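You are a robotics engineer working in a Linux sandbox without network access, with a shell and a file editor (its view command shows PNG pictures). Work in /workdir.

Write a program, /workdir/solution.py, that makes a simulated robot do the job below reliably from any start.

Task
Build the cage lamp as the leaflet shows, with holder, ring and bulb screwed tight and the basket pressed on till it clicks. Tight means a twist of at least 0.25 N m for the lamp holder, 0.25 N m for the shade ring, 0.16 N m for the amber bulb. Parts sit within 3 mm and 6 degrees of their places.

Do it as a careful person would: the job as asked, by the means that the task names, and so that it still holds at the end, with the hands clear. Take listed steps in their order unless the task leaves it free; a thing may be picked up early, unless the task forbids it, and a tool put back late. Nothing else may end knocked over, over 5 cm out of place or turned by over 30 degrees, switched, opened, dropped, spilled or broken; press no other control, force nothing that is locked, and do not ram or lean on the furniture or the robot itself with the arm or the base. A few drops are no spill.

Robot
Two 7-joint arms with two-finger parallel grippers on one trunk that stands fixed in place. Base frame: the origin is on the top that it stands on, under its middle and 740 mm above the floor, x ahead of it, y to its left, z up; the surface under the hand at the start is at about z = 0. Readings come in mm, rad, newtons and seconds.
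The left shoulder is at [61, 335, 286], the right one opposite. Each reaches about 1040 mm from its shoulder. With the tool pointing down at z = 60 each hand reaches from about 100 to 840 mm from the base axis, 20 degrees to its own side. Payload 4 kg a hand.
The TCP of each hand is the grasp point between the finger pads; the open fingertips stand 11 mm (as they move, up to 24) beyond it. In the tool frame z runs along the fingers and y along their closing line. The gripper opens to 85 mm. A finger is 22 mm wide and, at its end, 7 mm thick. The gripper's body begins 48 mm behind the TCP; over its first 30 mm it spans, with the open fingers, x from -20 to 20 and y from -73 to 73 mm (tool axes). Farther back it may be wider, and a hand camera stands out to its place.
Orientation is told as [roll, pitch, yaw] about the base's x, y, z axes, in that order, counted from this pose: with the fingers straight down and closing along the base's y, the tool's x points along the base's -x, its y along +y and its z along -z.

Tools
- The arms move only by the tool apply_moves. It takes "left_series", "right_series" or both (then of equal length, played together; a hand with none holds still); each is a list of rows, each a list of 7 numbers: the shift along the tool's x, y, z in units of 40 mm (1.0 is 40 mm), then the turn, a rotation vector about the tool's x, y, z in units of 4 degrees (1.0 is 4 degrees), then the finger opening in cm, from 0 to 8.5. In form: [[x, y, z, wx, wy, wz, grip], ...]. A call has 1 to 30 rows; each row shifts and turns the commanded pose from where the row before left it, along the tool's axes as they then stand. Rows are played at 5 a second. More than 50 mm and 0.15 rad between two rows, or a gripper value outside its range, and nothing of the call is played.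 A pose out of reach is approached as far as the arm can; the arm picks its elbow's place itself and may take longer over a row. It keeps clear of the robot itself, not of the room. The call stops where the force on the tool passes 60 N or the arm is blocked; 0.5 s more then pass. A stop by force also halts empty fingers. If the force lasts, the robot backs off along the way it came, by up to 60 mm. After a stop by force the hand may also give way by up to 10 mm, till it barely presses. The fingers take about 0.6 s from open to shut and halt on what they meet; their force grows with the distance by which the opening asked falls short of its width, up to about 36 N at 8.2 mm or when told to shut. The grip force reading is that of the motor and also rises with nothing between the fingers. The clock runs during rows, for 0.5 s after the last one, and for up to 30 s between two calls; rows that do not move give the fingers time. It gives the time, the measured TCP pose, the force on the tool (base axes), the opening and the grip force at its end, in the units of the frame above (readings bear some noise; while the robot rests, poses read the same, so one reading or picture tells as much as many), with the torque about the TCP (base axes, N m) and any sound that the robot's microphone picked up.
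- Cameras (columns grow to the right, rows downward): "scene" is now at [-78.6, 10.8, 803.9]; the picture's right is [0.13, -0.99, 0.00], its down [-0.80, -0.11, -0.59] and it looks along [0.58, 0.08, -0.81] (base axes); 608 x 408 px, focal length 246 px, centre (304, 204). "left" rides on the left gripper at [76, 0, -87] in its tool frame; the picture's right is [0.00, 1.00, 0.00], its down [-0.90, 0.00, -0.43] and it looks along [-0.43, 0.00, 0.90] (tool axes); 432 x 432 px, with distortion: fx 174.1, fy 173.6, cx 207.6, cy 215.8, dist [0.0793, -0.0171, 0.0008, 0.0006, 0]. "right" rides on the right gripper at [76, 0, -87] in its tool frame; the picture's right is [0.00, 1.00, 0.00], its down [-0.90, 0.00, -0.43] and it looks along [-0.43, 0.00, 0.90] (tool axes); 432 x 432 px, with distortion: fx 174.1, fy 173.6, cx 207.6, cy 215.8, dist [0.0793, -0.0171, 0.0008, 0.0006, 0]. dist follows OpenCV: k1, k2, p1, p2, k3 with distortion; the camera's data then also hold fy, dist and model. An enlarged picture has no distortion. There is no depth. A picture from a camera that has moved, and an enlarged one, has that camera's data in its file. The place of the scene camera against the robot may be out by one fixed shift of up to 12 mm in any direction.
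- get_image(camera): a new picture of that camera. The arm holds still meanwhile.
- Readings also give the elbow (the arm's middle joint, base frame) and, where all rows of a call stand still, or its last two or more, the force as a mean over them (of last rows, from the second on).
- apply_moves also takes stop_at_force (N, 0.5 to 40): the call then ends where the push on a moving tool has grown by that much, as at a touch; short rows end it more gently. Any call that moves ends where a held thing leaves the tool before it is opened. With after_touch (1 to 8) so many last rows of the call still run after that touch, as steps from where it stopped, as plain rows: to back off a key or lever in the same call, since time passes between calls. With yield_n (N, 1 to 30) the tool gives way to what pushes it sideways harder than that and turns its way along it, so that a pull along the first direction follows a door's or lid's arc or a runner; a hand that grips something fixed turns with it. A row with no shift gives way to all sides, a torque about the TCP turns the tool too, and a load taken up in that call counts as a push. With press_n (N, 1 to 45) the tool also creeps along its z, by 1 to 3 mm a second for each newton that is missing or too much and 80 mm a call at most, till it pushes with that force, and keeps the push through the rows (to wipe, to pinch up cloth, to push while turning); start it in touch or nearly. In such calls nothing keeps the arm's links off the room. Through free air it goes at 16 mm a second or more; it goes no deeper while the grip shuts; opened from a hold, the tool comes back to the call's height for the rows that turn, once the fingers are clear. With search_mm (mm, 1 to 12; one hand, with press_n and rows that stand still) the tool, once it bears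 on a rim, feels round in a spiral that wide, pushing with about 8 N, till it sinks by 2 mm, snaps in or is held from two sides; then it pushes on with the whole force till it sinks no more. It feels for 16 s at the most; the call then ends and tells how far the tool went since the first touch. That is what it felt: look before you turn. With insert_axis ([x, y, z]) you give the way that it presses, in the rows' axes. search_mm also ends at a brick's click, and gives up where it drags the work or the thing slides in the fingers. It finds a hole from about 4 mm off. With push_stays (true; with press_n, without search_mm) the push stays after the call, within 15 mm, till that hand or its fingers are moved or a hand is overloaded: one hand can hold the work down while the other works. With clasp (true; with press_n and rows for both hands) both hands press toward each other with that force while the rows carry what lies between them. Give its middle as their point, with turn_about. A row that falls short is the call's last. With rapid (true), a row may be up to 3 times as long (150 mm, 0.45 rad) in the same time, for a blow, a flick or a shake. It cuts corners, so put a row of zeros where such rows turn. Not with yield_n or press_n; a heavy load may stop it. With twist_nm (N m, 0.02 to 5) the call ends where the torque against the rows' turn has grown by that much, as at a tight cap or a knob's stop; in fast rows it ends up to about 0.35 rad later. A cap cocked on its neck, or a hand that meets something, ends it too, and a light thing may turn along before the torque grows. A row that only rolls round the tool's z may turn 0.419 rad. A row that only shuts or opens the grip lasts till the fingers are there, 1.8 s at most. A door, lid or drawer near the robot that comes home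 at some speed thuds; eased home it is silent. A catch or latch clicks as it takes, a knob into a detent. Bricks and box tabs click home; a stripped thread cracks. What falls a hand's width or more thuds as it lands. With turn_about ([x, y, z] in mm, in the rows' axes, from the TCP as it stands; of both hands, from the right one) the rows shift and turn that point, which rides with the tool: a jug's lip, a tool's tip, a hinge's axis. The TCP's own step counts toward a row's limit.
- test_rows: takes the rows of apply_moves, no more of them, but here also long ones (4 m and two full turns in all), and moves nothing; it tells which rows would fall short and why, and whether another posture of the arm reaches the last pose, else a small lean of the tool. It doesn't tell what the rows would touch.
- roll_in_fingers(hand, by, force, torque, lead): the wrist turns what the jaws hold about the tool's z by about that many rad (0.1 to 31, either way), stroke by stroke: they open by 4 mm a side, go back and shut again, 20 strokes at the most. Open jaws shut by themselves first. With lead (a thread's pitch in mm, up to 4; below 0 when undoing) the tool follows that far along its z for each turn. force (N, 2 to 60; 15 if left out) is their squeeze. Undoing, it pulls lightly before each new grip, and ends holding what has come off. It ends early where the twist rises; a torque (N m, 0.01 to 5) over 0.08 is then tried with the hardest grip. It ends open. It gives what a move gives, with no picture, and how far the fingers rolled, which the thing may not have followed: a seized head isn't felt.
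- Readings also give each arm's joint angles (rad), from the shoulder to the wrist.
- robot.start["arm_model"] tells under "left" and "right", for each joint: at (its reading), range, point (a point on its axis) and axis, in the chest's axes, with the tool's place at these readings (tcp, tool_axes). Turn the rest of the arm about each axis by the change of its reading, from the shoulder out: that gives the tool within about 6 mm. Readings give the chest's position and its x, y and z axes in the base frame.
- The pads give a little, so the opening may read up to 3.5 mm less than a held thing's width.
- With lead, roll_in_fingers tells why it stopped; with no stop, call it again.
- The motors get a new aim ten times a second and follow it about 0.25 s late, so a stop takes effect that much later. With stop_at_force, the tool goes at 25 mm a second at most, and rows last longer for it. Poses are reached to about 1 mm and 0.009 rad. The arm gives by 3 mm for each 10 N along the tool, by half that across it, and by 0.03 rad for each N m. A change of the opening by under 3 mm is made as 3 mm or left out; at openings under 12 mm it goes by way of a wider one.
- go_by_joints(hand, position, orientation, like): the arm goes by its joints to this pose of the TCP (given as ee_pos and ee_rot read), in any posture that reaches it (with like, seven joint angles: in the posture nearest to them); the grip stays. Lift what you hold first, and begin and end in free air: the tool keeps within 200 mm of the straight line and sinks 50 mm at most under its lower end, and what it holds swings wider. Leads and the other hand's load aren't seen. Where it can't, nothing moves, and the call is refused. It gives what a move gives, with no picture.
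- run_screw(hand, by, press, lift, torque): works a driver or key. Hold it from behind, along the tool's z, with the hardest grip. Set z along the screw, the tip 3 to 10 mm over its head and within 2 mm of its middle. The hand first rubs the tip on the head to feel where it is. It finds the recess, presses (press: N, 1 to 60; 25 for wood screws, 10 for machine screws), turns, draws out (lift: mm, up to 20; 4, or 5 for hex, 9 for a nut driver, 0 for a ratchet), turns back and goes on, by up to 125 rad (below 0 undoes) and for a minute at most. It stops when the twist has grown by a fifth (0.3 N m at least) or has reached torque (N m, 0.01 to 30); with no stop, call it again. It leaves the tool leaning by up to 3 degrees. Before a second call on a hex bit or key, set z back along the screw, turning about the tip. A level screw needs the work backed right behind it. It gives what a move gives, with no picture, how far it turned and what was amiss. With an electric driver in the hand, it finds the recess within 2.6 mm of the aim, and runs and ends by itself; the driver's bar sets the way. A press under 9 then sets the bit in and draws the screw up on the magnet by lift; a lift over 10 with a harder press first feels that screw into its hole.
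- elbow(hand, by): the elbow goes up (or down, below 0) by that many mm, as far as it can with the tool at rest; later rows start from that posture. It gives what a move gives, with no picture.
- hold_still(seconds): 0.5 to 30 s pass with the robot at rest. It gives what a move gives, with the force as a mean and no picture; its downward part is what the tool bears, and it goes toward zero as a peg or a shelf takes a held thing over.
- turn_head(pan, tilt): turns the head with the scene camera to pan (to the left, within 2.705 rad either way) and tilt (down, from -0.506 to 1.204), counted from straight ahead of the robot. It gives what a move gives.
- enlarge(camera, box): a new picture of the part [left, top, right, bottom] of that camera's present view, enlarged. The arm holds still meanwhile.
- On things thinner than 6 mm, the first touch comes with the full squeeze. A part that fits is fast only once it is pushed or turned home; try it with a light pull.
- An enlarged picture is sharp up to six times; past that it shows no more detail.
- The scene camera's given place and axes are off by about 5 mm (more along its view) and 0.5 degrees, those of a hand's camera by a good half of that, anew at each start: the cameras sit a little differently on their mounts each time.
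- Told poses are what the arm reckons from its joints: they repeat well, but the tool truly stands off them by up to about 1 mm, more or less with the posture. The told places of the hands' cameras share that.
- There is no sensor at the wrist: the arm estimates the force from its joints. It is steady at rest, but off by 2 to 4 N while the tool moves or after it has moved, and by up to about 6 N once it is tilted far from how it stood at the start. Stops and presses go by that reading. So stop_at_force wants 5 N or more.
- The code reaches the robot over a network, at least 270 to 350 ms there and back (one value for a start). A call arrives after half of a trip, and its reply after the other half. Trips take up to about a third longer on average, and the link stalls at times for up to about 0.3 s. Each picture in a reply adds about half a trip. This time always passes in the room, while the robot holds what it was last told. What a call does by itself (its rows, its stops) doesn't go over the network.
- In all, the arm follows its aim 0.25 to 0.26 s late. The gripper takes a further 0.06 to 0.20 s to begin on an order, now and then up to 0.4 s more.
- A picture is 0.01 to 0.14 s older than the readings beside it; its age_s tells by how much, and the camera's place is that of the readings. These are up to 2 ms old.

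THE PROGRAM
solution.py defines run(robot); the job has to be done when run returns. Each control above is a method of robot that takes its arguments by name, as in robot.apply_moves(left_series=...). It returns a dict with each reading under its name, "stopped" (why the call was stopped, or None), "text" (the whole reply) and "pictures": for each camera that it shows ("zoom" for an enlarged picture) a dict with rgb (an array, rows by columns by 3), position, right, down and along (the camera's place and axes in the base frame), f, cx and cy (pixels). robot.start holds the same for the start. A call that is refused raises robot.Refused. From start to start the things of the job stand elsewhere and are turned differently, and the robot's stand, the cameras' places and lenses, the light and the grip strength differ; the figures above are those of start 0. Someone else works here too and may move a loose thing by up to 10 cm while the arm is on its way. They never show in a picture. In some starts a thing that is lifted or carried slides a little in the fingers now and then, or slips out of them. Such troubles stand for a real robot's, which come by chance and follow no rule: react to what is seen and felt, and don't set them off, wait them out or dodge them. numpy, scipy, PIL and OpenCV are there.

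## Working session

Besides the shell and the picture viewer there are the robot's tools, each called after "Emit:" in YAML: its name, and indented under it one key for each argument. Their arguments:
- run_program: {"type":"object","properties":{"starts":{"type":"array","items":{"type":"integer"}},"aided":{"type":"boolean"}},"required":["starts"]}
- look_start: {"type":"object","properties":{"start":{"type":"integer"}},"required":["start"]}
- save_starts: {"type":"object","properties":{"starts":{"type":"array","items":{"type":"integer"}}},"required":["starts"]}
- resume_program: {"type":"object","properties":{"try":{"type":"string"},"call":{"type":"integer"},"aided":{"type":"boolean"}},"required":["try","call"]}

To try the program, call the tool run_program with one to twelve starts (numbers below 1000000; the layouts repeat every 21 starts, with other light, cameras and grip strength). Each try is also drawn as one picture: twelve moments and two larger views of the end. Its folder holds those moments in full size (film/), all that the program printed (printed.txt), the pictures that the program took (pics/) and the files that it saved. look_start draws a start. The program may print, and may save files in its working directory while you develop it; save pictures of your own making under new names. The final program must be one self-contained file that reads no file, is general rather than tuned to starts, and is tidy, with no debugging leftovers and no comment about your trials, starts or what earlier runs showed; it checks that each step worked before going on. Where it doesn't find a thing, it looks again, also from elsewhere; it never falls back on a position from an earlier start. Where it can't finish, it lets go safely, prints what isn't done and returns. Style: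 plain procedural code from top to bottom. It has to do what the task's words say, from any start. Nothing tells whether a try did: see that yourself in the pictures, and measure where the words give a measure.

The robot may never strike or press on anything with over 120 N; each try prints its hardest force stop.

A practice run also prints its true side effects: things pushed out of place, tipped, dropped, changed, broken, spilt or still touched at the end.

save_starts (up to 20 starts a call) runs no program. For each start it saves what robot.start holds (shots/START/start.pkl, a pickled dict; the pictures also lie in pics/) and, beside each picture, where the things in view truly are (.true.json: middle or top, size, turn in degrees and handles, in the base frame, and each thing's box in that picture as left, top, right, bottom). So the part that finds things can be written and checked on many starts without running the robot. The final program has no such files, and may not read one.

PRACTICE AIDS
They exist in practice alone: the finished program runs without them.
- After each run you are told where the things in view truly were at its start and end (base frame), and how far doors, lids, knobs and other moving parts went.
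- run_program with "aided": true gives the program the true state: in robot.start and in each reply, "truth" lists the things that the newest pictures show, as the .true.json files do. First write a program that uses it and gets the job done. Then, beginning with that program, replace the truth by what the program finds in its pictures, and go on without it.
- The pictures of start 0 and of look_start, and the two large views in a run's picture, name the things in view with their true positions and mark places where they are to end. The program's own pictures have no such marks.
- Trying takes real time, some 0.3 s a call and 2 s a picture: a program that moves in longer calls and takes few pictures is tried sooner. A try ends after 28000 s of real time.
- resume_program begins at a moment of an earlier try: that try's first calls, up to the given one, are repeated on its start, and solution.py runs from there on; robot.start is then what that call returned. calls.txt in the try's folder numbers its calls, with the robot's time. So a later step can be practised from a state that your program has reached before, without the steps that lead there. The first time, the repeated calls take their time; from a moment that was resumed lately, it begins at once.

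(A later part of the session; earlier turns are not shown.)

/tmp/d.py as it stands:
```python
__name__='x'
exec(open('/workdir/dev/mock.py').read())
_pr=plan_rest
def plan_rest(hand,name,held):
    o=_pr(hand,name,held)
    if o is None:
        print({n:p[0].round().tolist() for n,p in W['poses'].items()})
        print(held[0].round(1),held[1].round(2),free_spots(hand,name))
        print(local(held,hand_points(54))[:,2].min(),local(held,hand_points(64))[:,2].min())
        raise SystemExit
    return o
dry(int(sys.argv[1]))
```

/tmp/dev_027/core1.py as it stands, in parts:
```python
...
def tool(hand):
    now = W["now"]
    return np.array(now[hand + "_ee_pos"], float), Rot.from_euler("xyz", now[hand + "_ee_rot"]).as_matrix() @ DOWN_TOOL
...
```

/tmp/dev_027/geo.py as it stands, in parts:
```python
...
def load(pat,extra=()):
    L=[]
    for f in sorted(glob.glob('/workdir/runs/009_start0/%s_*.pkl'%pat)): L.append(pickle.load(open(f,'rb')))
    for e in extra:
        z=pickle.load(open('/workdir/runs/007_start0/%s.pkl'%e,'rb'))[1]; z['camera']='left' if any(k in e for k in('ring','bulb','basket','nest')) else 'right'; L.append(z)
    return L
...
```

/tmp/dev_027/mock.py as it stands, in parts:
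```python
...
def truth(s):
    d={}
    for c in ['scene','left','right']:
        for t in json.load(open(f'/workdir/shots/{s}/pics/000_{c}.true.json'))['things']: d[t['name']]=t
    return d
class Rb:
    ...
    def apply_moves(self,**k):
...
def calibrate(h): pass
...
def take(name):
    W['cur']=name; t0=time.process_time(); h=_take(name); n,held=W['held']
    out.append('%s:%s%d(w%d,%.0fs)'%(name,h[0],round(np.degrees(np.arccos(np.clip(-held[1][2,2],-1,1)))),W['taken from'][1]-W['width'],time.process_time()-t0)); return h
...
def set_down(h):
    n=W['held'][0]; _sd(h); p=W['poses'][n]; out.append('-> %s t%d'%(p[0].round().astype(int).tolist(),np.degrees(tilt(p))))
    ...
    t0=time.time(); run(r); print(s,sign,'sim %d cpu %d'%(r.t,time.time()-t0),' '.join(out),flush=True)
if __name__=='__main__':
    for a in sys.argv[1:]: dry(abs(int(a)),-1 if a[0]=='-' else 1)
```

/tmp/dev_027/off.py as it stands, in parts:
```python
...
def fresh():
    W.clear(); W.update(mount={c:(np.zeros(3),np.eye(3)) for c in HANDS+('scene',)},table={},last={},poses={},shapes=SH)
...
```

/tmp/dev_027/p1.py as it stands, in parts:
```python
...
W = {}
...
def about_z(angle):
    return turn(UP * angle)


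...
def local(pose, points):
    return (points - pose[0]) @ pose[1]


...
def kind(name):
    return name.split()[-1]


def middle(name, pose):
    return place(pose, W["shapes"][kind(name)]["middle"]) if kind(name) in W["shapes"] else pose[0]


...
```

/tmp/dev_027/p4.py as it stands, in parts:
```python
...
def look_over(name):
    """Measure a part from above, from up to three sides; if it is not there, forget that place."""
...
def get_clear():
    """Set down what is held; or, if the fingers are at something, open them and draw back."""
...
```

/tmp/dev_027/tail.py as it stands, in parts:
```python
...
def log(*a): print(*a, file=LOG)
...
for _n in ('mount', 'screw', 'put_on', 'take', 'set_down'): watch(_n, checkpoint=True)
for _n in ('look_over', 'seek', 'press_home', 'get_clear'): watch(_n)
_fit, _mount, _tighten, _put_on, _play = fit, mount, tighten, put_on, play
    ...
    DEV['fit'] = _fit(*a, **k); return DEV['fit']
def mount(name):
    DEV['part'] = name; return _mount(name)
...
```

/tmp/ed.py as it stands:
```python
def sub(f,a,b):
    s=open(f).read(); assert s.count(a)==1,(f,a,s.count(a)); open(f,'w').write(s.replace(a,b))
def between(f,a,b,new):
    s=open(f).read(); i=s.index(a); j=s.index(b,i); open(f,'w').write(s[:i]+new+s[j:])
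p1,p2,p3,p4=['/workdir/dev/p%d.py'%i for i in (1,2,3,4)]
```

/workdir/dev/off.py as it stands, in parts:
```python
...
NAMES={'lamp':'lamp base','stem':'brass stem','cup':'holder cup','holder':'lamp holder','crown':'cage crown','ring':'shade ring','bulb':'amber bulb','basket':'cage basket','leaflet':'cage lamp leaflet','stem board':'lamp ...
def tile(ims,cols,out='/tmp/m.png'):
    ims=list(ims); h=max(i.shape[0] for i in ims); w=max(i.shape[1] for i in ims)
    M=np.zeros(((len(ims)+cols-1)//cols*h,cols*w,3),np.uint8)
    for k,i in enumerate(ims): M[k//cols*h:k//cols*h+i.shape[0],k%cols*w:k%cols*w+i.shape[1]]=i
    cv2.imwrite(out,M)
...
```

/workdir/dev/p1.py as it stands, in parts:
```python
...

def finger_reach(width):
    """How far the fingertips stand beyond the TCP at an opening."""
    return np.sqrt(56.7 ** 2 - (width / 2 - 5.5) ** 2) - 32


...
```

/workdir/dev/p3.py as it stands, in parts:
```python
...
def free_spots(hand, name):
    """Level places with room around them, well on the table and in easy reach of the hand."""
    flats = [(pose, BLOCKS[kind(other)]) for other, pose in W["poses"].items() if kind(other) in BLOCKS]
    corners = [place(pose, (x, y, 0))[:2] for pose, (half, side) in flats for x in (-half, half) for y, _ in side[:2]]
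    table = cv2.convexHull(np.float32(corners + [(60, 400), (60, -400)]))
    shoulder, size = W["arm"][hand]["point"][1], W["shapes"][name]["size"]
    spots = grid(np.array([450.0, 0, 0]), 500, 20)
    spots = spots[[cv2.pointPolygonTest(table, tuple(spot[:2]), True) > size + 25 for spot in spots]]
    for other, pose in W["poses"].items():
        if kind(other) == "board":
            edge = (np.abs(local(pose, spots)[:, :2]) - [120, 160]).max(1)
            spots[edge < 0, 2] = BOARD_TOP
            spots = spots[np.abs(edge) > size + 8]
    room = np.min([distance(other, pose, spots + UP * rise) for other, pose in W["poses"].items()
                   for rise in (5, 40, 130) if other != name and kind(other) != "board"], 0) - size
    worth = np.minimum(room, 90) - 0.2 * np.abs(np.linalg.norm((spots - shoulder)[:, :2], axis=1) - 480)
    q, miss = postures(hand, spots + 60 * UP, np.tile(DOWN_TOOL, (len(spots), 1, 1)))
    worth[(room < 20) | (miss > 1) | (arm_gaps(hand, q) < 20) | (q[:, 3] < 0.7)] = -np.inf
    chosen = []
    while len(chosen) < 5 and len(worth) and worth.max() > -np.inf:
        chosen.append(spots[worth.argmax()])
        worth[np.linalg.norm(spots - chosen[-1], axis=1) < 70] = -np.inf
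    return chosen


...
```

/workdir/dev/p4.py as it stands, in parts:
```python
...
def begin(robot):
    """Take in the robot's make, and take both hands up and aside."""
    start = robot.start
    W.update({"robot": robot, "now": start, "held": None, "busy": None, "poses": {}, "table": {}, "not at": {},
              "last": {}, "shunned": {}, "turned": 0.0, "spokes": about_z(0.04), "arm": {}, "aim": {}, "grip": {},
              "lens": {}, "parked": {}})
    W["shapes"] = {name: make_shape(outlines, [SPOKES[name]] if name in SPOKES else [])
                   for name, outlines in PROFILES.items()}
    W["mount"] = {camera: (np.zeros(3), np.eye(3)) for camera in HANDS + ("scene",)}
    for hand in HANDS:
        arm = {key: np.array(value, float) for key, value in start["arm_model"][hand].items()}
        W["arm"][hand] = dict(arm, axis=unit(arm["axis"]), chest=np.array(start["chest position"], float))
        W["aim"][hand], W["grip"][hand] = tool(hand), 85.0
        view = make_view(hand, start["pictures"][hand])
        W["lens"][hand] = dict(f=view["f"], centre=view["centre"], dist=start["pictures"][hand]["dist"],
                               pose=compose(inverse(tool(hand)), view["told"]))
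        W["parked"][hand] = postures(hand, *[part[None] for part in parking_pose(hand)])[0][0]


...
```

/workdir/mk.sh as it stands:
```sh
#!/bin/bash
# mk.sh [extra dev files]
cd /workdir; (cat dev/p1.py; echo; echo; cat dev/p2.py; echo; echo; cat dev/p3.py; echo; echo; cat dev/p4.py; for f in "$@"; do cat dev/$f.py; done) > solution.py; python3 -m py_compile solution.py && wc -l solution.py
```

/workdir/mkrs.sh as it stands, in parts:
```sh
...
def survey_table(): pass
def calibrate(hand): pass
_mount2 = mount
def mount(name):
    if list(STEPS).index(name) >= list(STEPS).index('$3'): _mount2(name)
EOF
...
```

View /workdir/runs/027_start162/film.png

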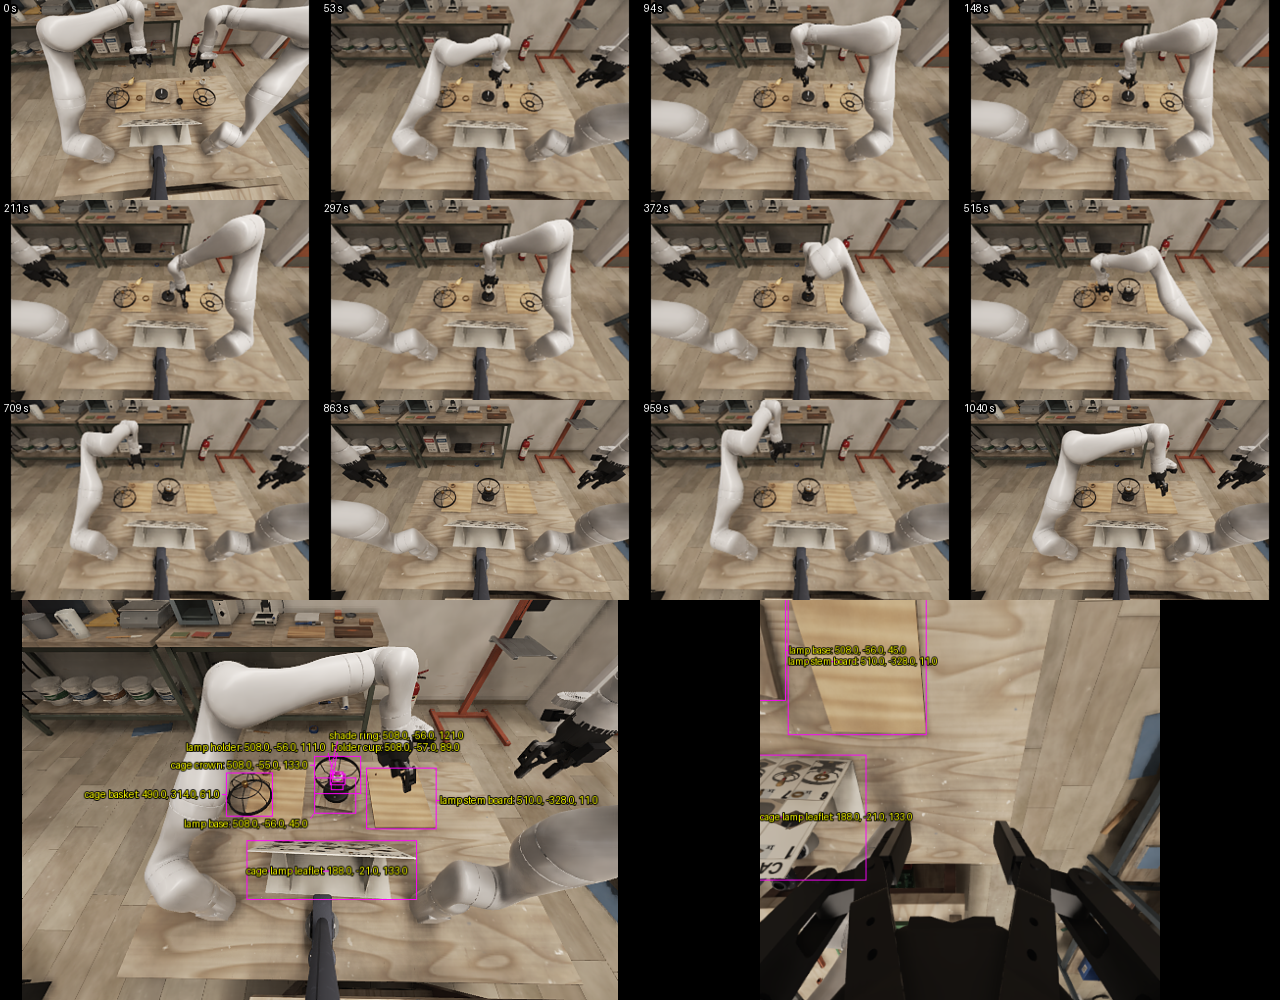

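```bash
cd /workdir && sed -n '/> mount ring/,/> put_on/p' runs/027_start162/log.txt | cut -c1-250; grep -E "^    (bulb|ring|basket)" runs/027_start162/log.txt; for s in 148 149 150 155 157 161 163 164 165 166 167; do echo == $s; grep -E "^!!|~ heard|~ moved" runs/027_start$s/log.txt | cut -c1-160; done
```

```text
> mount ring call 255
> take ring call 255
> plan_take ring call 255
= plan_take ring  right [508.3, 125.0, 32.0] z[0.0, 0.0, -1.0] w74/54 lean0
  256 t503 apply r 1 [495.8, -146.0, 255.6] [-1.0, -0.1, 172.9] F [-0.3, 0.4, -1.0] Mz -0.08 w 74.5 0.0  E [231.0, -286.0, 668.0]  
  257 t506 go_by r  [508.0, 125.5, 255.8] [-0.1, 0.1, 178.0] F [-1.2, 0.4, 0.5] Mz -0.06 w 74.5 0.0 [0.72, 0.89, -0.23, 0.65, 0.18, 1.61, -0.9] E [308.0, -118.0, 551.0]  
  258 t509 go_by r  [508.4, 124.3, 121.8] [0.0, 0.3, 179.8] F [0.2, 1.3, 0.2] Mz 0.06 w 74.5 0.1 [0.7, 0.96, -0.22, 0.95, 0.19, 1.25, -0.9] E [325.0, -112.0, 530.0]  
> measure ring False call 260
= measure ring False  1.16 o[490.5, 135.0, 9.0] m[490.5, 135.0, 15.5] t0.0 h0
= locate right ring R046_locate True o[490.5, 135.0, 9.0] m[490.5, 135.0, 15.5] t0.0 h0 TRUE ring [490.0, 135.0, 16.0] y73.0 t0
> plan_take ring call 260
= plan_take ring  right [490.5, 135.0, 31.5] z[0.0, 0.0, -1.0] w74/54 lean0
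  261 t514 apply r 2 [490.6, 134.9, 121.4] [0.0, 0.3, 179.8] F [0.4, 0.0, -0.9] Mz 0.07 w 74.5 0.0  E [316.0, -106.0, 534.0]  
  262 t515 apply r 3 [490.4, 134.7, 76.2] [0.1, 0.2, 179.9] F [-0.5, 2.6, 1.3] Mz -0.09 w 74.5 0.0  E [324.0, -98.0, 517.0]  
  263 t518 apply r 9 [491.0, 134.5, 31.4] [0.1, 0.2, 179.8] F [0.7, 1.3, 1.0] Mz -0.07 w 74.5 0.1  E [333.0, -89.0, 497.0]  
= see_in_hand right ring R047_see_in_hand was [-0.5, -0.6, 22.4] now [0.3, -0.7, 21.1] d0.1 world o[491.4, 135.2, 10.3] m[491.4, 135.2, 16.8] t0.1 h-0 TRUE ring [490.0, 135.0, 16.0] y73.0 t0
~ moved amber bulb [678.0, 212.0, 32.0] -19.0 -> [681.0, 222.0, 32.0] 71.0 t 90
  265 t520 apply r 1 [491.0, 135.0, 32.2] [-0.1, -0.1, 179.8] F [0.1, 0.7, 3.2] Mz -0.05 w 52.1 39.1  E [334.0, -89.0, 496.0]  
~ moved amber bulb [681.0, 222.0, 32.0] 71.0 -> [576.0, -229.0, -716.0] -177.0 t 88
~ heard thud, thud, thud
  266 t523 apply r 8 [490.6, 135.2, 52.2] [-0.2, 0.0, 179.8] F [-0.2, 2.1, -1.7] Mz 0.0 w 52.1 38.8  E [329.0, -93.0, 506.0]  {'heard': 'thud, thud, thud'}
~ moved amber bulb [576.0, -229.0, -716.0] -177.0 -> [-108.0, -876.0, -717.0] 41.0 t 90
  267 t525 apply r 5 [490.2, 134.6, 92.0] [-0.2, 0.0, 179.8] F [0.5, 2.3, -1.5] Mz -0.03 w 52.1 39.6  E [321.0, -101.0, 524.0]  
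~ moved amber bulb [-108.0, -876.0, -717.0] 41.0 -> [-254.0, -1004.0, -717.0] -139.0 t 90
= see_in_hand right ring R048_see_in_hand was [0.3, -0.7, 21.1] now [0.2, 0.2, 22.1] d0.3 world o[490.4, 134.5, 69.9] m[490.4, 134.5, 76.4] t0.1 h-0 TRUE ring [489.0, 135.0, 75.0] y75.0 t0
> put_on right call 268
    bulb board o[535.8, 190.8, 0.0] m[535.8, 190.8, 0.0] t0.0 h88 TRUE bulb board [520.0, 202.0, 14.0] y88.0 t0
    basket o[508.3, 308.3, 4.5] m[508.3, 308.3, 56.5] t0.0 h0 TRUE basket [490.0, 314.0, 61.0] y1.0 t0
    bulb o[751.1, 187.2, 27.1] m[703.3, 200.0, 27.1] t90.0 h165 TRUE bulb [678.0, 212.0, 32.0] y-19.0 t90
    ring o[508.3, 125.0, 4.5] m[508.3, 125.0, 11.0] t0.0 h0 TRUE ring [490.0, 135.0, 16.0] y73.0 t0
== 148
~ heard snap
== 149
!! take the fingers did not get around the stem
~ moved amber bulb [608.0, 289.0, 32.0] -6.0 -> [609.0, 291.0, 31.0] 78.0 t 90
!! put_on the basket slipped out of the fingers
~ heard snap
== 150
!! put_on the holder slipped out of the fingers
~ moved amber bulb [516.0, 207.0, 32.0] 138.0 -> [522.0, 214.0, 32.0] 49.0 t 90
~ moved amber bulb [522.0, 214.0, 32.0] 49.0 -> [530.0, 222.0, 32.0] 49.0 t 90
~ heard snap
== 155
~ moved amber bulb [623.0, 326.0, 32.0] 145.0 -> [558.0, 342.0, 32.0] 76.0 t 90
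~ heard snap
== 157
!! put_on the holder slipped out of the fingers
~ moved amber bulb [896.0, 197.0, 32.0] 94.0 -> [888.0, 196.0, 32.0] -176.0 t 90
~ moved amber bulb [888.0, 196.0, 32.0] -176.0 -> [892.0, 205.0, 28.0] 120.0 t 70
~ heard snap
== 161
~ moved amber bulb [673.0, 278.0, 32.0] 58.0 -> [666.0, 283.0, 32.0] 148.0 t 90
~ moved amber bulb [666.0, 283.0, 32.0] 148.0 -> [655.0, 289.0, 32.0] 148.0 t 90
~ heard snap
== 163
!! 162 go_by_joints REFUSED the robot refused a call (it found no way there; nothing moved)
~ moved amber bulb [435.0, 267.0, 32.0] -71.0 -> [435.0, 267.0, 32.0] 14.0 t 90
~ moved amber bulb [435.0, 267.0, 32.0] 14.0 -> [430.0, 265.0, 32.0] -161.0 t 90
!! 427 go_by_joints REFUSED the robot refused a call (it found no way there; nothing moved)
~ heard snap
== 164
!! 61 go_by_joints REFUSED the robot refused a call (it found no way there; nothing moved)
!! 396 go_by_joints REFUSED the robot refused a call (it found no way there; nothing moved)
~ heard snap
== 165
!! take the cup slipped out of the fingers
~ moved amber bulb [528.0, 143.0, 32.0] 88.0 -> [521.0, 143.0, 32.0] 178.0 t 90
~ moved amber bulb [521.0, 143.0, 32.0] 178.0 -> [508.0, 143.0, 32.0] 178.0 t 90
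~ heard snap
== 166
!! take the cup slipped out of the fingers
~ moved amber bulb [614.0, 300.0, 32.0] -133.0 -> [611.0, 302.0, 31.0] 144.0 t 90
~ moved amber bulb [611.0, 302.0, 31.0] 144.0 -> [495.0, 438.0, 23.0] 133.0 t 90
~ moved amber bulb [495.0, 438.0, 23.0] 133.0 -> [432.0, 505.0, 23.0] -47.0 t 90
~ heard snap
== 167
~ heard snap
```

```bash
cd /workdir && cat > solution.py <<'EOF'
def run(robot):
    def show(tag, r):
        t = {x['name']: x for x in r.get('truth', ())}
        print(tag, round(r['t'], 1), r['right_ee_pos'], r['right_wrist_force'], r['right_gripper_width'], r['right_gripper_force'], [(t[n]['centre'], t[n]['yaw'], t[n]['tilt']) for n in ('amber bulb', 'shade ring') if n in t], r.get('heard', ''))
    show('up', robot.apply_moves(right_series=[[0, 0, -2 / 40, 0, 0, 0, 7.4]]))
    for w in (6.2, 5.8, 5.45, 5.1, 4.7, 0):
        show(w, robot.apply_moves(right_series=[[0, 0, 0, 0, 0, 0, w]] * 3))
    for i in range(3):
        show('lift', robot.apply_moves(right_series=[[0, 0, -1 / 40, 0, 0, 0, 0]] * 5))
EOF
```

```text
(no output)
```

Emit:
resume_program:
  try: "027_start162"
  call: 264
  aided: true

```text
start 162: the program ran to its end; ended at 534 s after 10 calls; force stops 0; side effects: cl bulb on the floor; cl ring is still touched; picture: runs/028_start162/film.png
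truly, at the start (base frame, mm): lamp base middle [506.0, -57.0, 45.0], turned -10.0 degrees; brass stem middle [629.0, -276.0, 27.0], turned -96.0 degrees; holder cup middle [426.0, -203.0, 19.0], turned -125.0 degrees; cage crown middle [441.0, -407.0, 30.0], turned -156.0 degrees; lamp holder middle [612.0, -445.0, 38.0], turned -23.0 degrees; shade ring middle [490.0, 135.0, 16.0], turned 73.0 degrees; amber bulb middle [678.0, 212.0, 32.0], turned -19.0 degrees; cage basket middle [490.0, 314.0, 61.0], turned 1.0 degrees; lamp stem board middle [510.0, -328.0, 11.0], turned 90.0 degrees; lamp bulb board middle [520.0, 202.0, 14.0], turned 88.0 degrees; cage lamp leaflet middle [188.0, -21.0, 133.0], turned 88.0 degrees
truly, at the end (base frame, mm): lamp base middle [507.0, -57.0, 45.0], turned -10.0 degrees; brass stem middle [507.0, -57.0, 60.0], turned -78.0 degrees; holder cup middle [507.0, -58.0, 89.0], turned -175.0 degrees; cage crown middle [508.0, -56.0, 133.0], turned -128.0 degrees; lamp holder middle [507.0, -57.0, 111.0], turned -26.0 degrees; shade ring middle [489.0, 135.0, 31.0], turned 74.0 degrees; amber bulb middle [1557.0, 310.0, -719.0], turned -106.0 degrees; cage basket middle [490.0, 314.0, 61.0], turned 1.0 degrees; lamp bulb board middle [520.0, 202.0, 14.0], turned 88.0 degrees; cage lamp leaflet middle [188.0, -21.0, 133.0], turned 88.0 degrees
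up 519.3 [490.7, 134.5, 33.6] [0.0, 1.5, -0.8] 74.5 0.0 [([678.0, 212.0, 32.0], -19.0, 90), ([490.0, 135.0, 16.0], 73.0, 0)] 
6.2 521.1 [490.5, 135.0, 33.0] [-0.8, 1.3, 0.3] 62.4 0.0 [([678.0, 212.0, 32.0], -19.0, 90), ([490.0, 135.0, 16.0], 73.0, 0)] 
5.8 522.8 [490.5, 135.0, 33.1] [-0.8, 1.3, 0.3] 58.3 0.1 [([678.0, 212.0, 32.0], -19.0, 90), ([490.0, 135.0, 16.0], 73.0, 0)] 
5.45 524.3 [490.5, 135.0, 33.1] [-0.8, 1.3, 0.3] 54.3 0.1 [([678.0, 212.0, 32.0], -19.0, 90), ([490.0, 135.0, 16.0], 73.0, 0)] 
5.1 525.7 [490.5, 135.0, 33.1] [-0.9, 1.5, 1.2] 52.4 17.5 [([678.0, 212.0, 32.0], 61.0, 90), ([490.0, 135.0, 16.0], 73.0, 0)] 
4.7 527.2 [490.5, 135.0, 33.2] [-0.8, 1.3, 1.3] 52.4 22.1 [([719.0, 229.0, 19.0], 49.0, 70), ([490.0, 135.0, 16.0], 74.0, 0)] 
0 528.6 [490.5, 135.0, 33.2] [-0.7, 1.5, 1.0] 52.4 39.0 [([1221.0, 251.0, -693.0], 112.0, 71), ([490.0, 135.0, 16.0], 74.0, 0)] thud, thud, thud, thud
lift 530.4 [490.4, 134.5, 38.3] [1.1, 1.8, -0.6] 52.4 39.1 [([1557.0, 309.0, -719.0], -106.0, 79), ([489.0, 135.0, 21.0], 74.0, 0)] thud, thud
lift 532.3 [490.4, 134.7, 43.4] [0.8, 1.9, -2.1] 52.4 38.8 [([1557.0, 310.0, -719.0], -106.0, 79), ([490.0, 135.0, 26.0], 74.0, 0)] 
lift 534.1 [490.5, 134.9, 49.0] [0.6, 1.7, -2.1] 52.4 38.6 [([1557.0, 310.0, -719.0], -106.0, 79), ([490.0, 135.0, 31.0], 74.0, 0)]
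```

```bash
cd /workdir && export OMP_NUM_THREADS=1 OPENBLAS_NUM_THREADS=1 && cat > /tmp/a9.py <<'EOF'
exec(open('/workdir/dev/mock.py').read().replace("__name__=='__main__'","0")); fresh()
import re
for s in range(21):
    T=truth(s); b=T.get('amber bulb'); bd=T.get('lamp bulb board')
    if not bd:
        for f in glob.glob('/workdir/runs/02[57]_*/R001*'):
            if int(f.split('start')[1].split('/')[0])%21==s: bd=pickle.load(open(f,'rb'))['truth'].get('lamp bulb board',bd)
    if not b or not bd: print(s,'?',b,bd); continue
    pose=(np.array(bd['centre'])*[1,1,0.],about_z(np.radians(bd['yaw'])))
    l=local(pose,np.array(b['centre'],float)); mv=[]
    for f in glob.glob('/workdir/runs/02[2357]_*/log.txt'):
        if int(f.split('start')[1].split('/')[0])%21==s:
            m=re.findall(r'moved amber bulb .*-> \[(.*?)\]',open(f).read()); mv.append(round(np.linalg.norm(np.array(eval(m[-1]))-b['centre'])) if m else 0)
    print(s,'local',l.round(),'edge %.0f'%(-(np.abs(l[:2])-[120,160]).max()),'t',b['tilt'],'yaw rel',(b['yaw']-bd['yaw'])%180,'moved',mv)
EOF
python3 /tmp/a9.py
```

```text
0 local [ -11. -110.   32.] edge 50 t 90 yaw rel 176.0 moved [0]
1 local [  28. -110.   29.] edge 50 t 79 yaw rel 106.0 moved [0, 0, 0]
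2 local [  24. -115.   32.] edge 45 t 90 yaw rel 92.0 moved [2, 2]
3 local [-85.   8.  32.] edge 35 t 90 yaw rel 43.0 moved [21]
4 local [ 101. -147.   32.] edge 13 t 92 yaw rel 125.0 moved [0]
5 local [ 22. -71.  32.] edge 89 t 90 yaw rel 145.0 moved [0]
6 local [  18. -138.   32.] edge 22 t 90 yaw rel 82.0 moved [14]
7 local [104. -81.  32.] edge 16 t 90 yaw rel 118.0 moved [2]
8 local [  12. -125.   32.] edge 35 t 90 yaw rel 50.0 moved [67]
9 local [-154.   93.   22.] edge -34 t 90 yaw rel 37.0 moved [0]
10 local [ 110. -149.   32.] edge 10 t 90 yaw rel 44.0 moved [9, 10]
11 local [ 33. -96.  32.] edge 64 t 90 yaw rel 34.0 moved [2]
12 local [ 114. -180.   22.] edge -20 t 90 yaw rel 176.0 moved [0]
13 local [  35. -145.   32.] edge 15 t 90 yaw rel 91.0 moved [14]
14 local [ -17. -148.   32.] edge 12 t 90 yaw rel 153.0 moved [21]
15 local [  16. -158.   32.] edge 2 t 90 yaw rel 73.0 moved [2738]
16 local [ -10. -137.   32.] edge 23 t 90 yaw rel 158.0 moved [5, 4]
17 local [-251. -145.   23.] edge -131 t 90 yaw rel 173.0 moved [0, 0]
18 local [-84.  -2.  32.] edge 36 t 90 yaw rel 176.0 moved [20]
19 local [107. -94.  32.] edge 13 t 90 yaw rel 142.0 moved [106, 274]
20 local [-139. -127.   23.] edge -19 t 91 yaw rel 102.0 moved [0, 0]
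```

```bash
cd /workdir && cat > /tmp/tt.py <<'EOF'
import re,glob,sys
for f in sorted(glob.glob('/workdir/runs/%s/log.txt'%sys.argv[1])):
    L=open(f).read().split('\n'); out=[]
    for n,full in (('holder',1440),('ring',1080),('bulb',1080)):
        S=[l for l in L if l.startswith('= see_on_lamp') and ' %s '%n in l[:30]]
        if len(S)<2: continue
        a,b=[[float(x) for x in re.findall(r'\] y(-?[\d.]+)',l)] for l in (S[0],S[-1])]
        if len(a)<2 or len(b)<2: continue
        d=((a[0]-a[1])-(b[0]-b[1])+180)%360-180
        i=L.index(S[0]); t=[l for l in L[i:] if l.startswith('= tighten True')]
        out.append('%s true %+.0f told %s base %+.0f'%(n,d,int(t[0].split()[4])-full if t else None,b[1]-a[1]))
    print(f.split('/')[3],' | '.join(out))
EOF
python3 /tmp/tt.py '02[57]_*'; sed -n '/> mount stem/,/> put_on/p' runs/027_start149/log.txt | grep -vE "^  [0-9]+ t" | cut -c1-220
```

```text
025_start128 holder true +25 told 26 base +0 | ring true +15 told 16 base +0 | bulb true +1 told 1 base +0
025_start131 holder true +24 told 30 base -1 | ring true +12 told 8 base +0 | bulb true +4 told 4 base +0
025_start132 holder true +27 told 29 base +0 | ring true +12 told 20 base +0 | bulb true +0 told -1 base +0
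025_start133 holder true +26 told 33 base +0 | ring true +12 told 6 base +0 | bulb true +2 told 4 base +0
025_start135 holder true +22 told 23 base -1 | ring true +13 told 17 base +0 | bulb true +1 told 4 base +0
025_start136 holder true +26 told 21 base +0 | ring true +13 told 14 base +0
025_start137 holder true +29 told 31 base +0 | ring true +12 told 18 base -1 | bulb true +2 told 2 base +0
025_start139 holder true +31 told 36 base +0 | ring true +11 told 20 base +0 | bulb true +1 told 7 base +0
025_start142 
025_start143 holder true +23 told 36 base +0 | ring true +12 told 26 base +0
025_start145 holder true +19 told 33 base +0 | ring true +11 told 8 base +1 | bulb true +5 told 5 base +0
025_start146 
027_start148 holder true +27 told 35 base +0 | ring true +11 told 13 base +0 | bulb true +2 told 6 base +0
027_start149 holder true +23 told 33 base +0 | ring true +12 told 13 base -1 | bulb true +0 told 5 base -1
027_start150 holder true +27 told 29 base +0 | ring true +14 told 17 base +0 | bulb true +2 told 5 base +0
027_start155 holder true +27 told 31 base +0 | ring true +12 told 13 base -1 | bulb true +1 told 6 base +0
027_start157 holder true +26 told 23 base +0 | ring true +13 told 14 base +0 | bulb true +1 told 6 base +0
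027_start161 holder true +22 told 19 base -1 | ring true +12 told 26 base +0 | bulb true +3 told 4 base +0
027_start162 holder true +23 told 26 base +0 | ring true +13 told 9 base +0
027_start163 holder true +27 told 30 base -1 | ring true +11 told 12 base -1 | bulb true +5 told 5 base +0
027_start164 holder true +21 told 23 base +0 | ring true +9 told 20 base +0 | bulb true +4 told 5 base +0
027_start165 holder true +26 told 28 base -1 | ring true +12 told 15 base +0 | bulb true +3 told 5 base +0
027_start166 holder true +18 told 37 base +1 | ring true +15 told 15 base +0 | bulb true +4 told 4 base +0
027_start167 holder true +21 told 18 base +1 | ring true +13 told 14 base -1 | bulb true +3 told 5 base +0
> mount stem call 42
> take stem call 42
> plan_take stem call 42
= plan_take stem  right [595.0, -115.0, 42.0] z[0.0, 0.0, -1.0] w40/20 lean0
> measure stem False call 47
= measure stem False  1.14 o[597.0, -122.5, 9.0] m[597.0, -122.5, 27.0] t0.0 h0
= locate right stem R014_locate True o[597.0, -122.5, 9.0] m[597.0, -122.5, 27.0] t0.0 h0 TRUE stem [597.0, -123.0, 27.0] y58.0 t0
> plan_take stem call 47
= plan_take stem  right [597.0, -122.5, 46.5] z[0.0, 0.0, -1.0] w40/20 lean0
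= see_in_hand right stem R015_see_in_hand was [0.6, -0.4, 37.5] now None d0.0 world None TRUE stem [527.0, -172.0, 27.0] y65.0 t0
!! take the fingers did not get around the stem
> get_clear call 51
> take stem call 53
> plan_take stem call 53
= plan_take stem  right [597.0, -122.5, 46.5] z[0.0, 0.0, -1.0] w40/20 lean0
> measure stem False call 57
= measure stem False  0.23 o[576.9, -116.3, 15.6] m[591.4, -113.9, 26.0] t54.6 h9
> measure stem False call 58
= measure stem False  1.25 o[525.7, -172.3, 9.0] m[525.7, -172.3, 27.0] t0.0 h0
= locate right stem R016_locate True o[525.7, -172.3, 9.0] m[525.7, -172.3, 27.0] t0.0 h0 TRUE stem [527.0, -172.0, 27.0] y65.0 t0
> plan_take stem call 58
= plan_take stem  right [525.7, -172.3, 46.5] z[0.0, 0.0, -1.0] w40/20 lean0
> measure stem False call 61
= measure stem False  1.13 o[526.3, -171.9, 9.0] m[526.3, -171.9, 27.0] t0.0 h0
= locate right stem R017_locate True o[526.3, -171.9, 9.0] m[526.3, -171.9, 27.0] t0.0 h0 TRUE stem [527.0, -172.0, 27.0] y65.0 t0
> plan_take stem call 61
= plan_take stem  right [526.3, -171.9, 46.5] z[0.0, 0.0, -1.0] w40/20 lean0
= see_in_hand right stem R018_see_in_hand was [-0.0, -0.2, 37.1] now [0.5, -0.4, 36.0] d0.2 world o[526.0, -171.3, 10.1] m[526.0, -171.4, 28.1] t0.2 h105 TRUE stem [527.0, -172.0, 27.0] y65.0 t0
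= see_in_hand right stem R019_see_in_hand was [0.5, -0.4, 36.0] now [0.2, -0.4, 36.6] d0.3 world o[525.6, -172.1, 70.6] m[525.5, -172.1, 88.6] t0.1 h105 TRUE stem [526.0, -173.0, 87.0] y65.0 t0
> put_on right call 69
```

```bash
cd /workdir && export OMP_NUM_THREADS=1 OPENBLAS_NUM_THREADS=1 && python3 - <<'EOF'
exec(open('/tmp/ed.py').read())
sub(p1,'''def finger_reach(width):''','''def past_edge(board, points):
    """How far points lie outside a board, seen from above; below zero on it."""
    return (np.abs(local(board, points)[..., :2]) - [120, 160]).max(-1)


def finger_reach(width):''')
sub(p3,'edge = (np.abs(local(pose, spots)[:, :2]) - [120, 160]).max(1)','edge = past_edge(pose, spots)')
sub(p4,'about_z(0.04)','about_z(0.07)')
sub(p4,'''def mount(name):''','''def bulb_on_edge(doubt):
    """Whether the bulb, its place known to within so many mm, may be lying on the edge of a board."""
    boards = [pose for other, pose in W["poses"].items() if kind(other) == "board" and "bulb" in W["poses"]]
    return any(abs(past_edge(board, middle("bulb", W["poses"]["bulb"])) + 5) < 14 + doubt for board in boards)


def secure_bulb():
    """Lay the bulb on a safe place if it might roll off a board when something on that board is touched."""
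    for attempt in range(4):
        try:
            if attempt:
                get_clear()
            if bulb_on_edge(22) and look_over("bulb") and bulb_on_edge(0):
                set_down(take("bulb"))
            return
        except Trouble as trouble:
            print(f"Trying again, as {trouble}.")


def mount(name):''')
sub(p4,'''            calibrate(hand)
        while left:''','''            calibrate(hand)
        secure_bulb()
        while left:''')
sub('/workdir/dev/tail.py',"for _n in ('look_over', 'seek',","for _n in ('secure_bulb', 'look_over', 'seek',")
sub('/workdir/mkrs.sh',"def calibrate(hand): pass\n","def calibrate(hand): pass\nif '$3' != 'stem':\n    def secure_bulb(): pass\n")
EOF
(timeout 570 python3 dev/mock.py 4 -4 7 -7 10 -10 13 > /tmp/o1.txt 2>&1 & timeout 570 python3 dev/mock.py -13 14 -14 15 -15 19 -19 > /tmp/o2.txt 2>&1; wait); cat /tmp/o1.txt /tmp/o2.txt | grep -v "is built"
```

```text
4 1 sim 641 cpu 48 bulb:l60(w20,9s) -> [203, -297, 23] t89 stem:r45(w20,5s) -> [390, -80, 0] t0 stem:r0(w20,6s) cup:r0(w20,5s) holder:r0(w20,7s) crown:r0(w20,1s) ring:l0(w20,3s) bulb:l60(w20,7s) basket:l0(w20,1s)
4 -1 sim 664 cpu 35 bulb:l90(w20,3s) -> [297, -297, 23] t89 stem:r45(w20,4s) -> [390, -80, 0] t0 stem:r0(w20,7s) cup:r0(w20,5s) holder:r0(w20,6s) crown:r0(w20,1s) ring:l0(w20,3s) bulb:l90(w20,2s) basket:l0(w20,1s)
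7 1 sim 693 cpu 38 bulb:l60(w7,5s) -> [557, -103, 23] t89 stem:l45(w10,4s) -> [550, 380, 0] t0 stem:l0(w20,6s) cup:l0(w20,4s) holder:r0(w20,5s) crown:r0(w20,1s) ring:r30(w20,1s) -> [330, -100, 9] t0 ring:r0(w20,3s) bulb:r75(w20,5s) basket:l0(w20,1s)
7 -1 sim 660 cpu 35 bulb:l90(w20,5s) -> [472, -152, 23] t90 stem:l45(w10,3s) -> [550, 380, 0] t0 stem:l0(w20,5s) cup:l0(w20,5s) holder:r0(w20,6s) crown:r0(w20,1s) ring:r0(w20,3s) bulb:r75(w20,3s) basket:l0(w20,1s)
10 1 sim 627 cpu 29 bulb:l60(w20,3s) -> [659, -20, 23] t89 stem:l0(w20,7s) cup:l0(w20,4s) holder:r0(w20,6s) crown:r0(w20,1s) ring:l0(w20,3s) bulb:l90(w20,2s) basket:l0(w20,1s)
10 -1 sim 635 cpu 31 bulb:l120(w20,5s) -> [560, -20, 23] t90 stem:l0(w20,7s) cup:l0(w20,4s) holder:r0(w20,6s) crown:r0(w20,1s) ring:l0(w20,3s) bulb:l90(w20,3s) basket:l0(w20,1s)
13 1 sim 657 cpu 44 bulb:l60(w20,8s) -> [203, -297, 23] t89 stem:r60(w10,4s) -> [370, 40, 0] t0 stem:r0(w20,5s) cup:r0(w20,5s) holder:r0(w20,6s) crown:r0(w20,1s) ring:l0(w20,3s) bulb:l60(w20,7s) basket:l0(w20,1s)
13 -1 sim 646 cpu 45 bulb:l60(w20,6s) -> [203, -297, 23] t89 stem:r60(w10,5s) -> [370, 40, 0] t0 stem:r0(w20,6s) cup:r0(w20,6s) holder:r0(w20,7s) crown:r0(w20,1s) ring:l0(w20,3s) bulb:l60(w20,7s) basket:l0(w20,1s)
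14 1 sim 609 cpu 31 bulb:l75(w20,4s) -> [715, 252, 32] t89 stem:r0(w20,7s) cup:r0(w20,3s) holder:r0(w20,7s) crown:r0(w20,1s) ring:l0(w20,3s) bulb:l75(w20,3s) basket:l0(w20,1s)
14 -1 sim 606 cpu 31 bulb:l90(w20,4s) -> [631, 304, 32] t90 stem:r0(w20,7s) cup:r0(w20,4s) holder:r0(w20,7s) crown:r0(w20,1s) ring:l0(w20,3s) bulb:l90(w20,3s) basket:l0(w20,1s)
15 1 sim 605 cpu 33 bulb:l75(w7,4s) -> [565, 117, 32] t89 stem:r0(w20,7s) cup:r0(w20,3s) holder:r0(w20,6s) crown:r0(w20,0s) ring:r0(w20,3s) bulb:l60(w20,6s) basket:l0(w20,1s)
15 -1 sim 607 cpu 36 bulb:l45(w20,9s) -> [628, 192, 32] t89 stem:r0(w20,7s) cup:r0(w20,3s) holder:r0(w20,6s) crown:r0(w20,1s) ring:r0(w20,3s) bulb:r75(w20,4s) basket:l0(w20,1s)
19 1 sim 680 cpu 34 bulb:l90(w20,2s) -> [525, 183, 32] t90 stem:r0(w20,6s) cup:r0(w20,4s) holder:r45(w20,2s) -> [510, -280, 9] t0 holder:r0(w20,7s) crown:r0(w20,1s) ring:l15(w20,3s) -> [390, 20, 0] t0 ring:l0(w20,3s) bulb:l75(w20,3s) basket:l0(w20,1s)
19 -1 sim 674 cpu 33 bulb:l75(w20,5s) -> [575, 97, 32] t89 stem:r0(w20,7s) cup:r0(w20,5s) holder:l75(w20,3s) -> [370, -60, 0] t0 holder:l0(w20,5s) crown:r0(w20,1s) ring:l0(w20,2s) bulb:l75(w20,3s) basket:l0(w20,1s)
```

```bash
cd /workdir && python3 - <<'EOF'
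exec(open('/tmp/ed.py').read())
sub(p3,'''    worth = np.minimum(room, 90) - 0.2 * np.abs(np.linalg.norm((spots - shoulder)[:, :2], axis=1) - 480)
''','''    worth = (np.minimum(room, 90) - 0.2 * np.abs(np.linalg.norm((spots - shoulder)[:, :2], axis=1) - 480)
             - 0.06 * np.linalg.norm(spots - tool(hand)[0], axis=1))
''')
import cv2,numpy as np,glob
ims=[cv2.imread(sorted(glob.glob('/workdir/runs/%s/film/*'%r))[-1 if k else 0]) for r in ('025_start142','027_start163','025_start143','027_start164') for k in (0,)]
print([sorted(glob.glob('/workdir/runs/027_start163/film/*'))])
cv2.imwrite('/tmp/m.png',np.vstack([np.hstack(ims[:2]),np.hstack(ims[2:])]))
EOF
```

```text
[['/workdir/runs/027_start163/film/00_0s.png', '/workdir/runs/027_start163/film/01_52s.png', '/workdir/runs/027_start163/film/02_93s.png', '/workdir/runs/027_start163/film/03_141s.png', '/workdir/runs/027_start163/film/04_200s.png', '/workdir/runs/027_start163/film/05_253s.png', '/workdir/runs/027_start163/film/06_351s.png', '/workdir/runs/027_start163/film/07_440s.png', '/workdir/runs/027_start163/film/08_609s.png', '/workdir/runs/027_start163/film/09_837s.png', '/workdir/runs/027_start163/film/10_931s.png', '/workdir/runs/027_start163/film/11_1066s.png']]
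```

View /tmp/m.png

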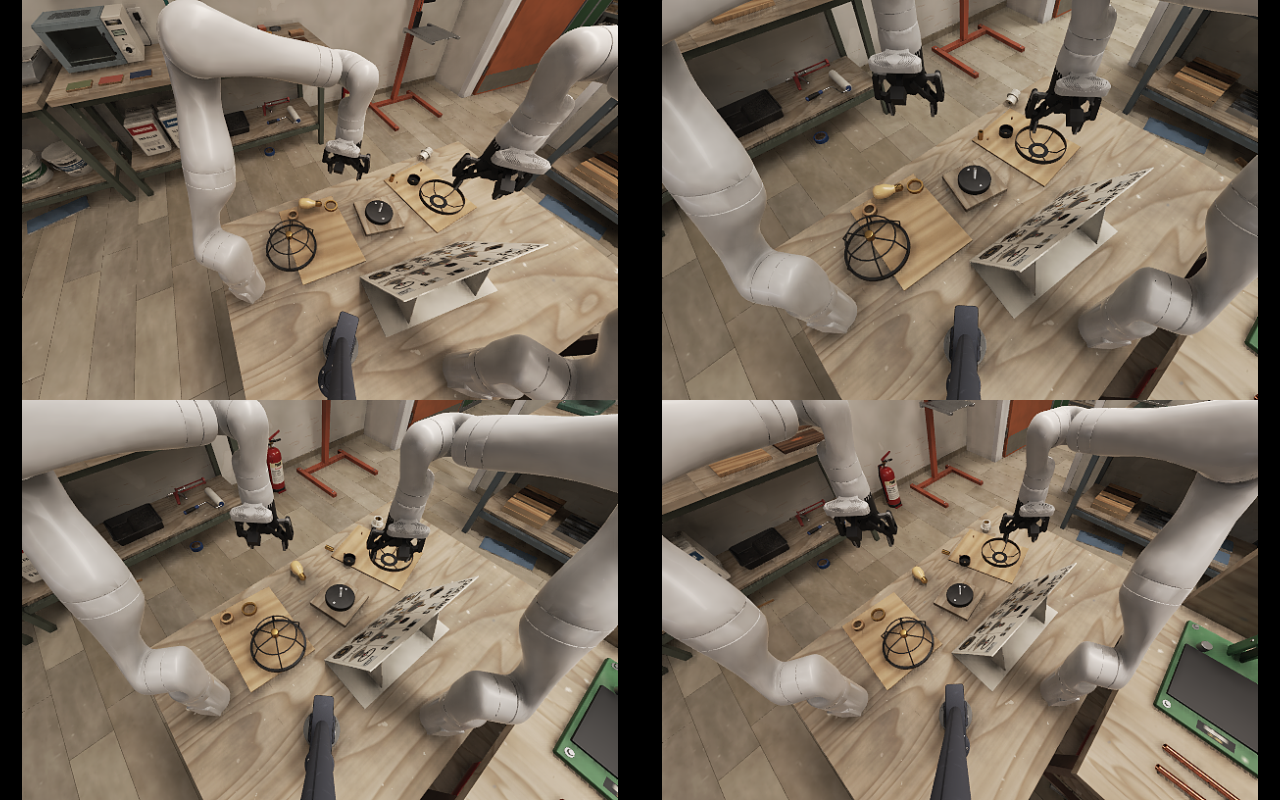

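```bash
cd /workdir && ./mk.sh tail && rm -rf /tmp/dev_029 && cp -r dev /tmp/dev_029
```

```text
1766 solution.py
```

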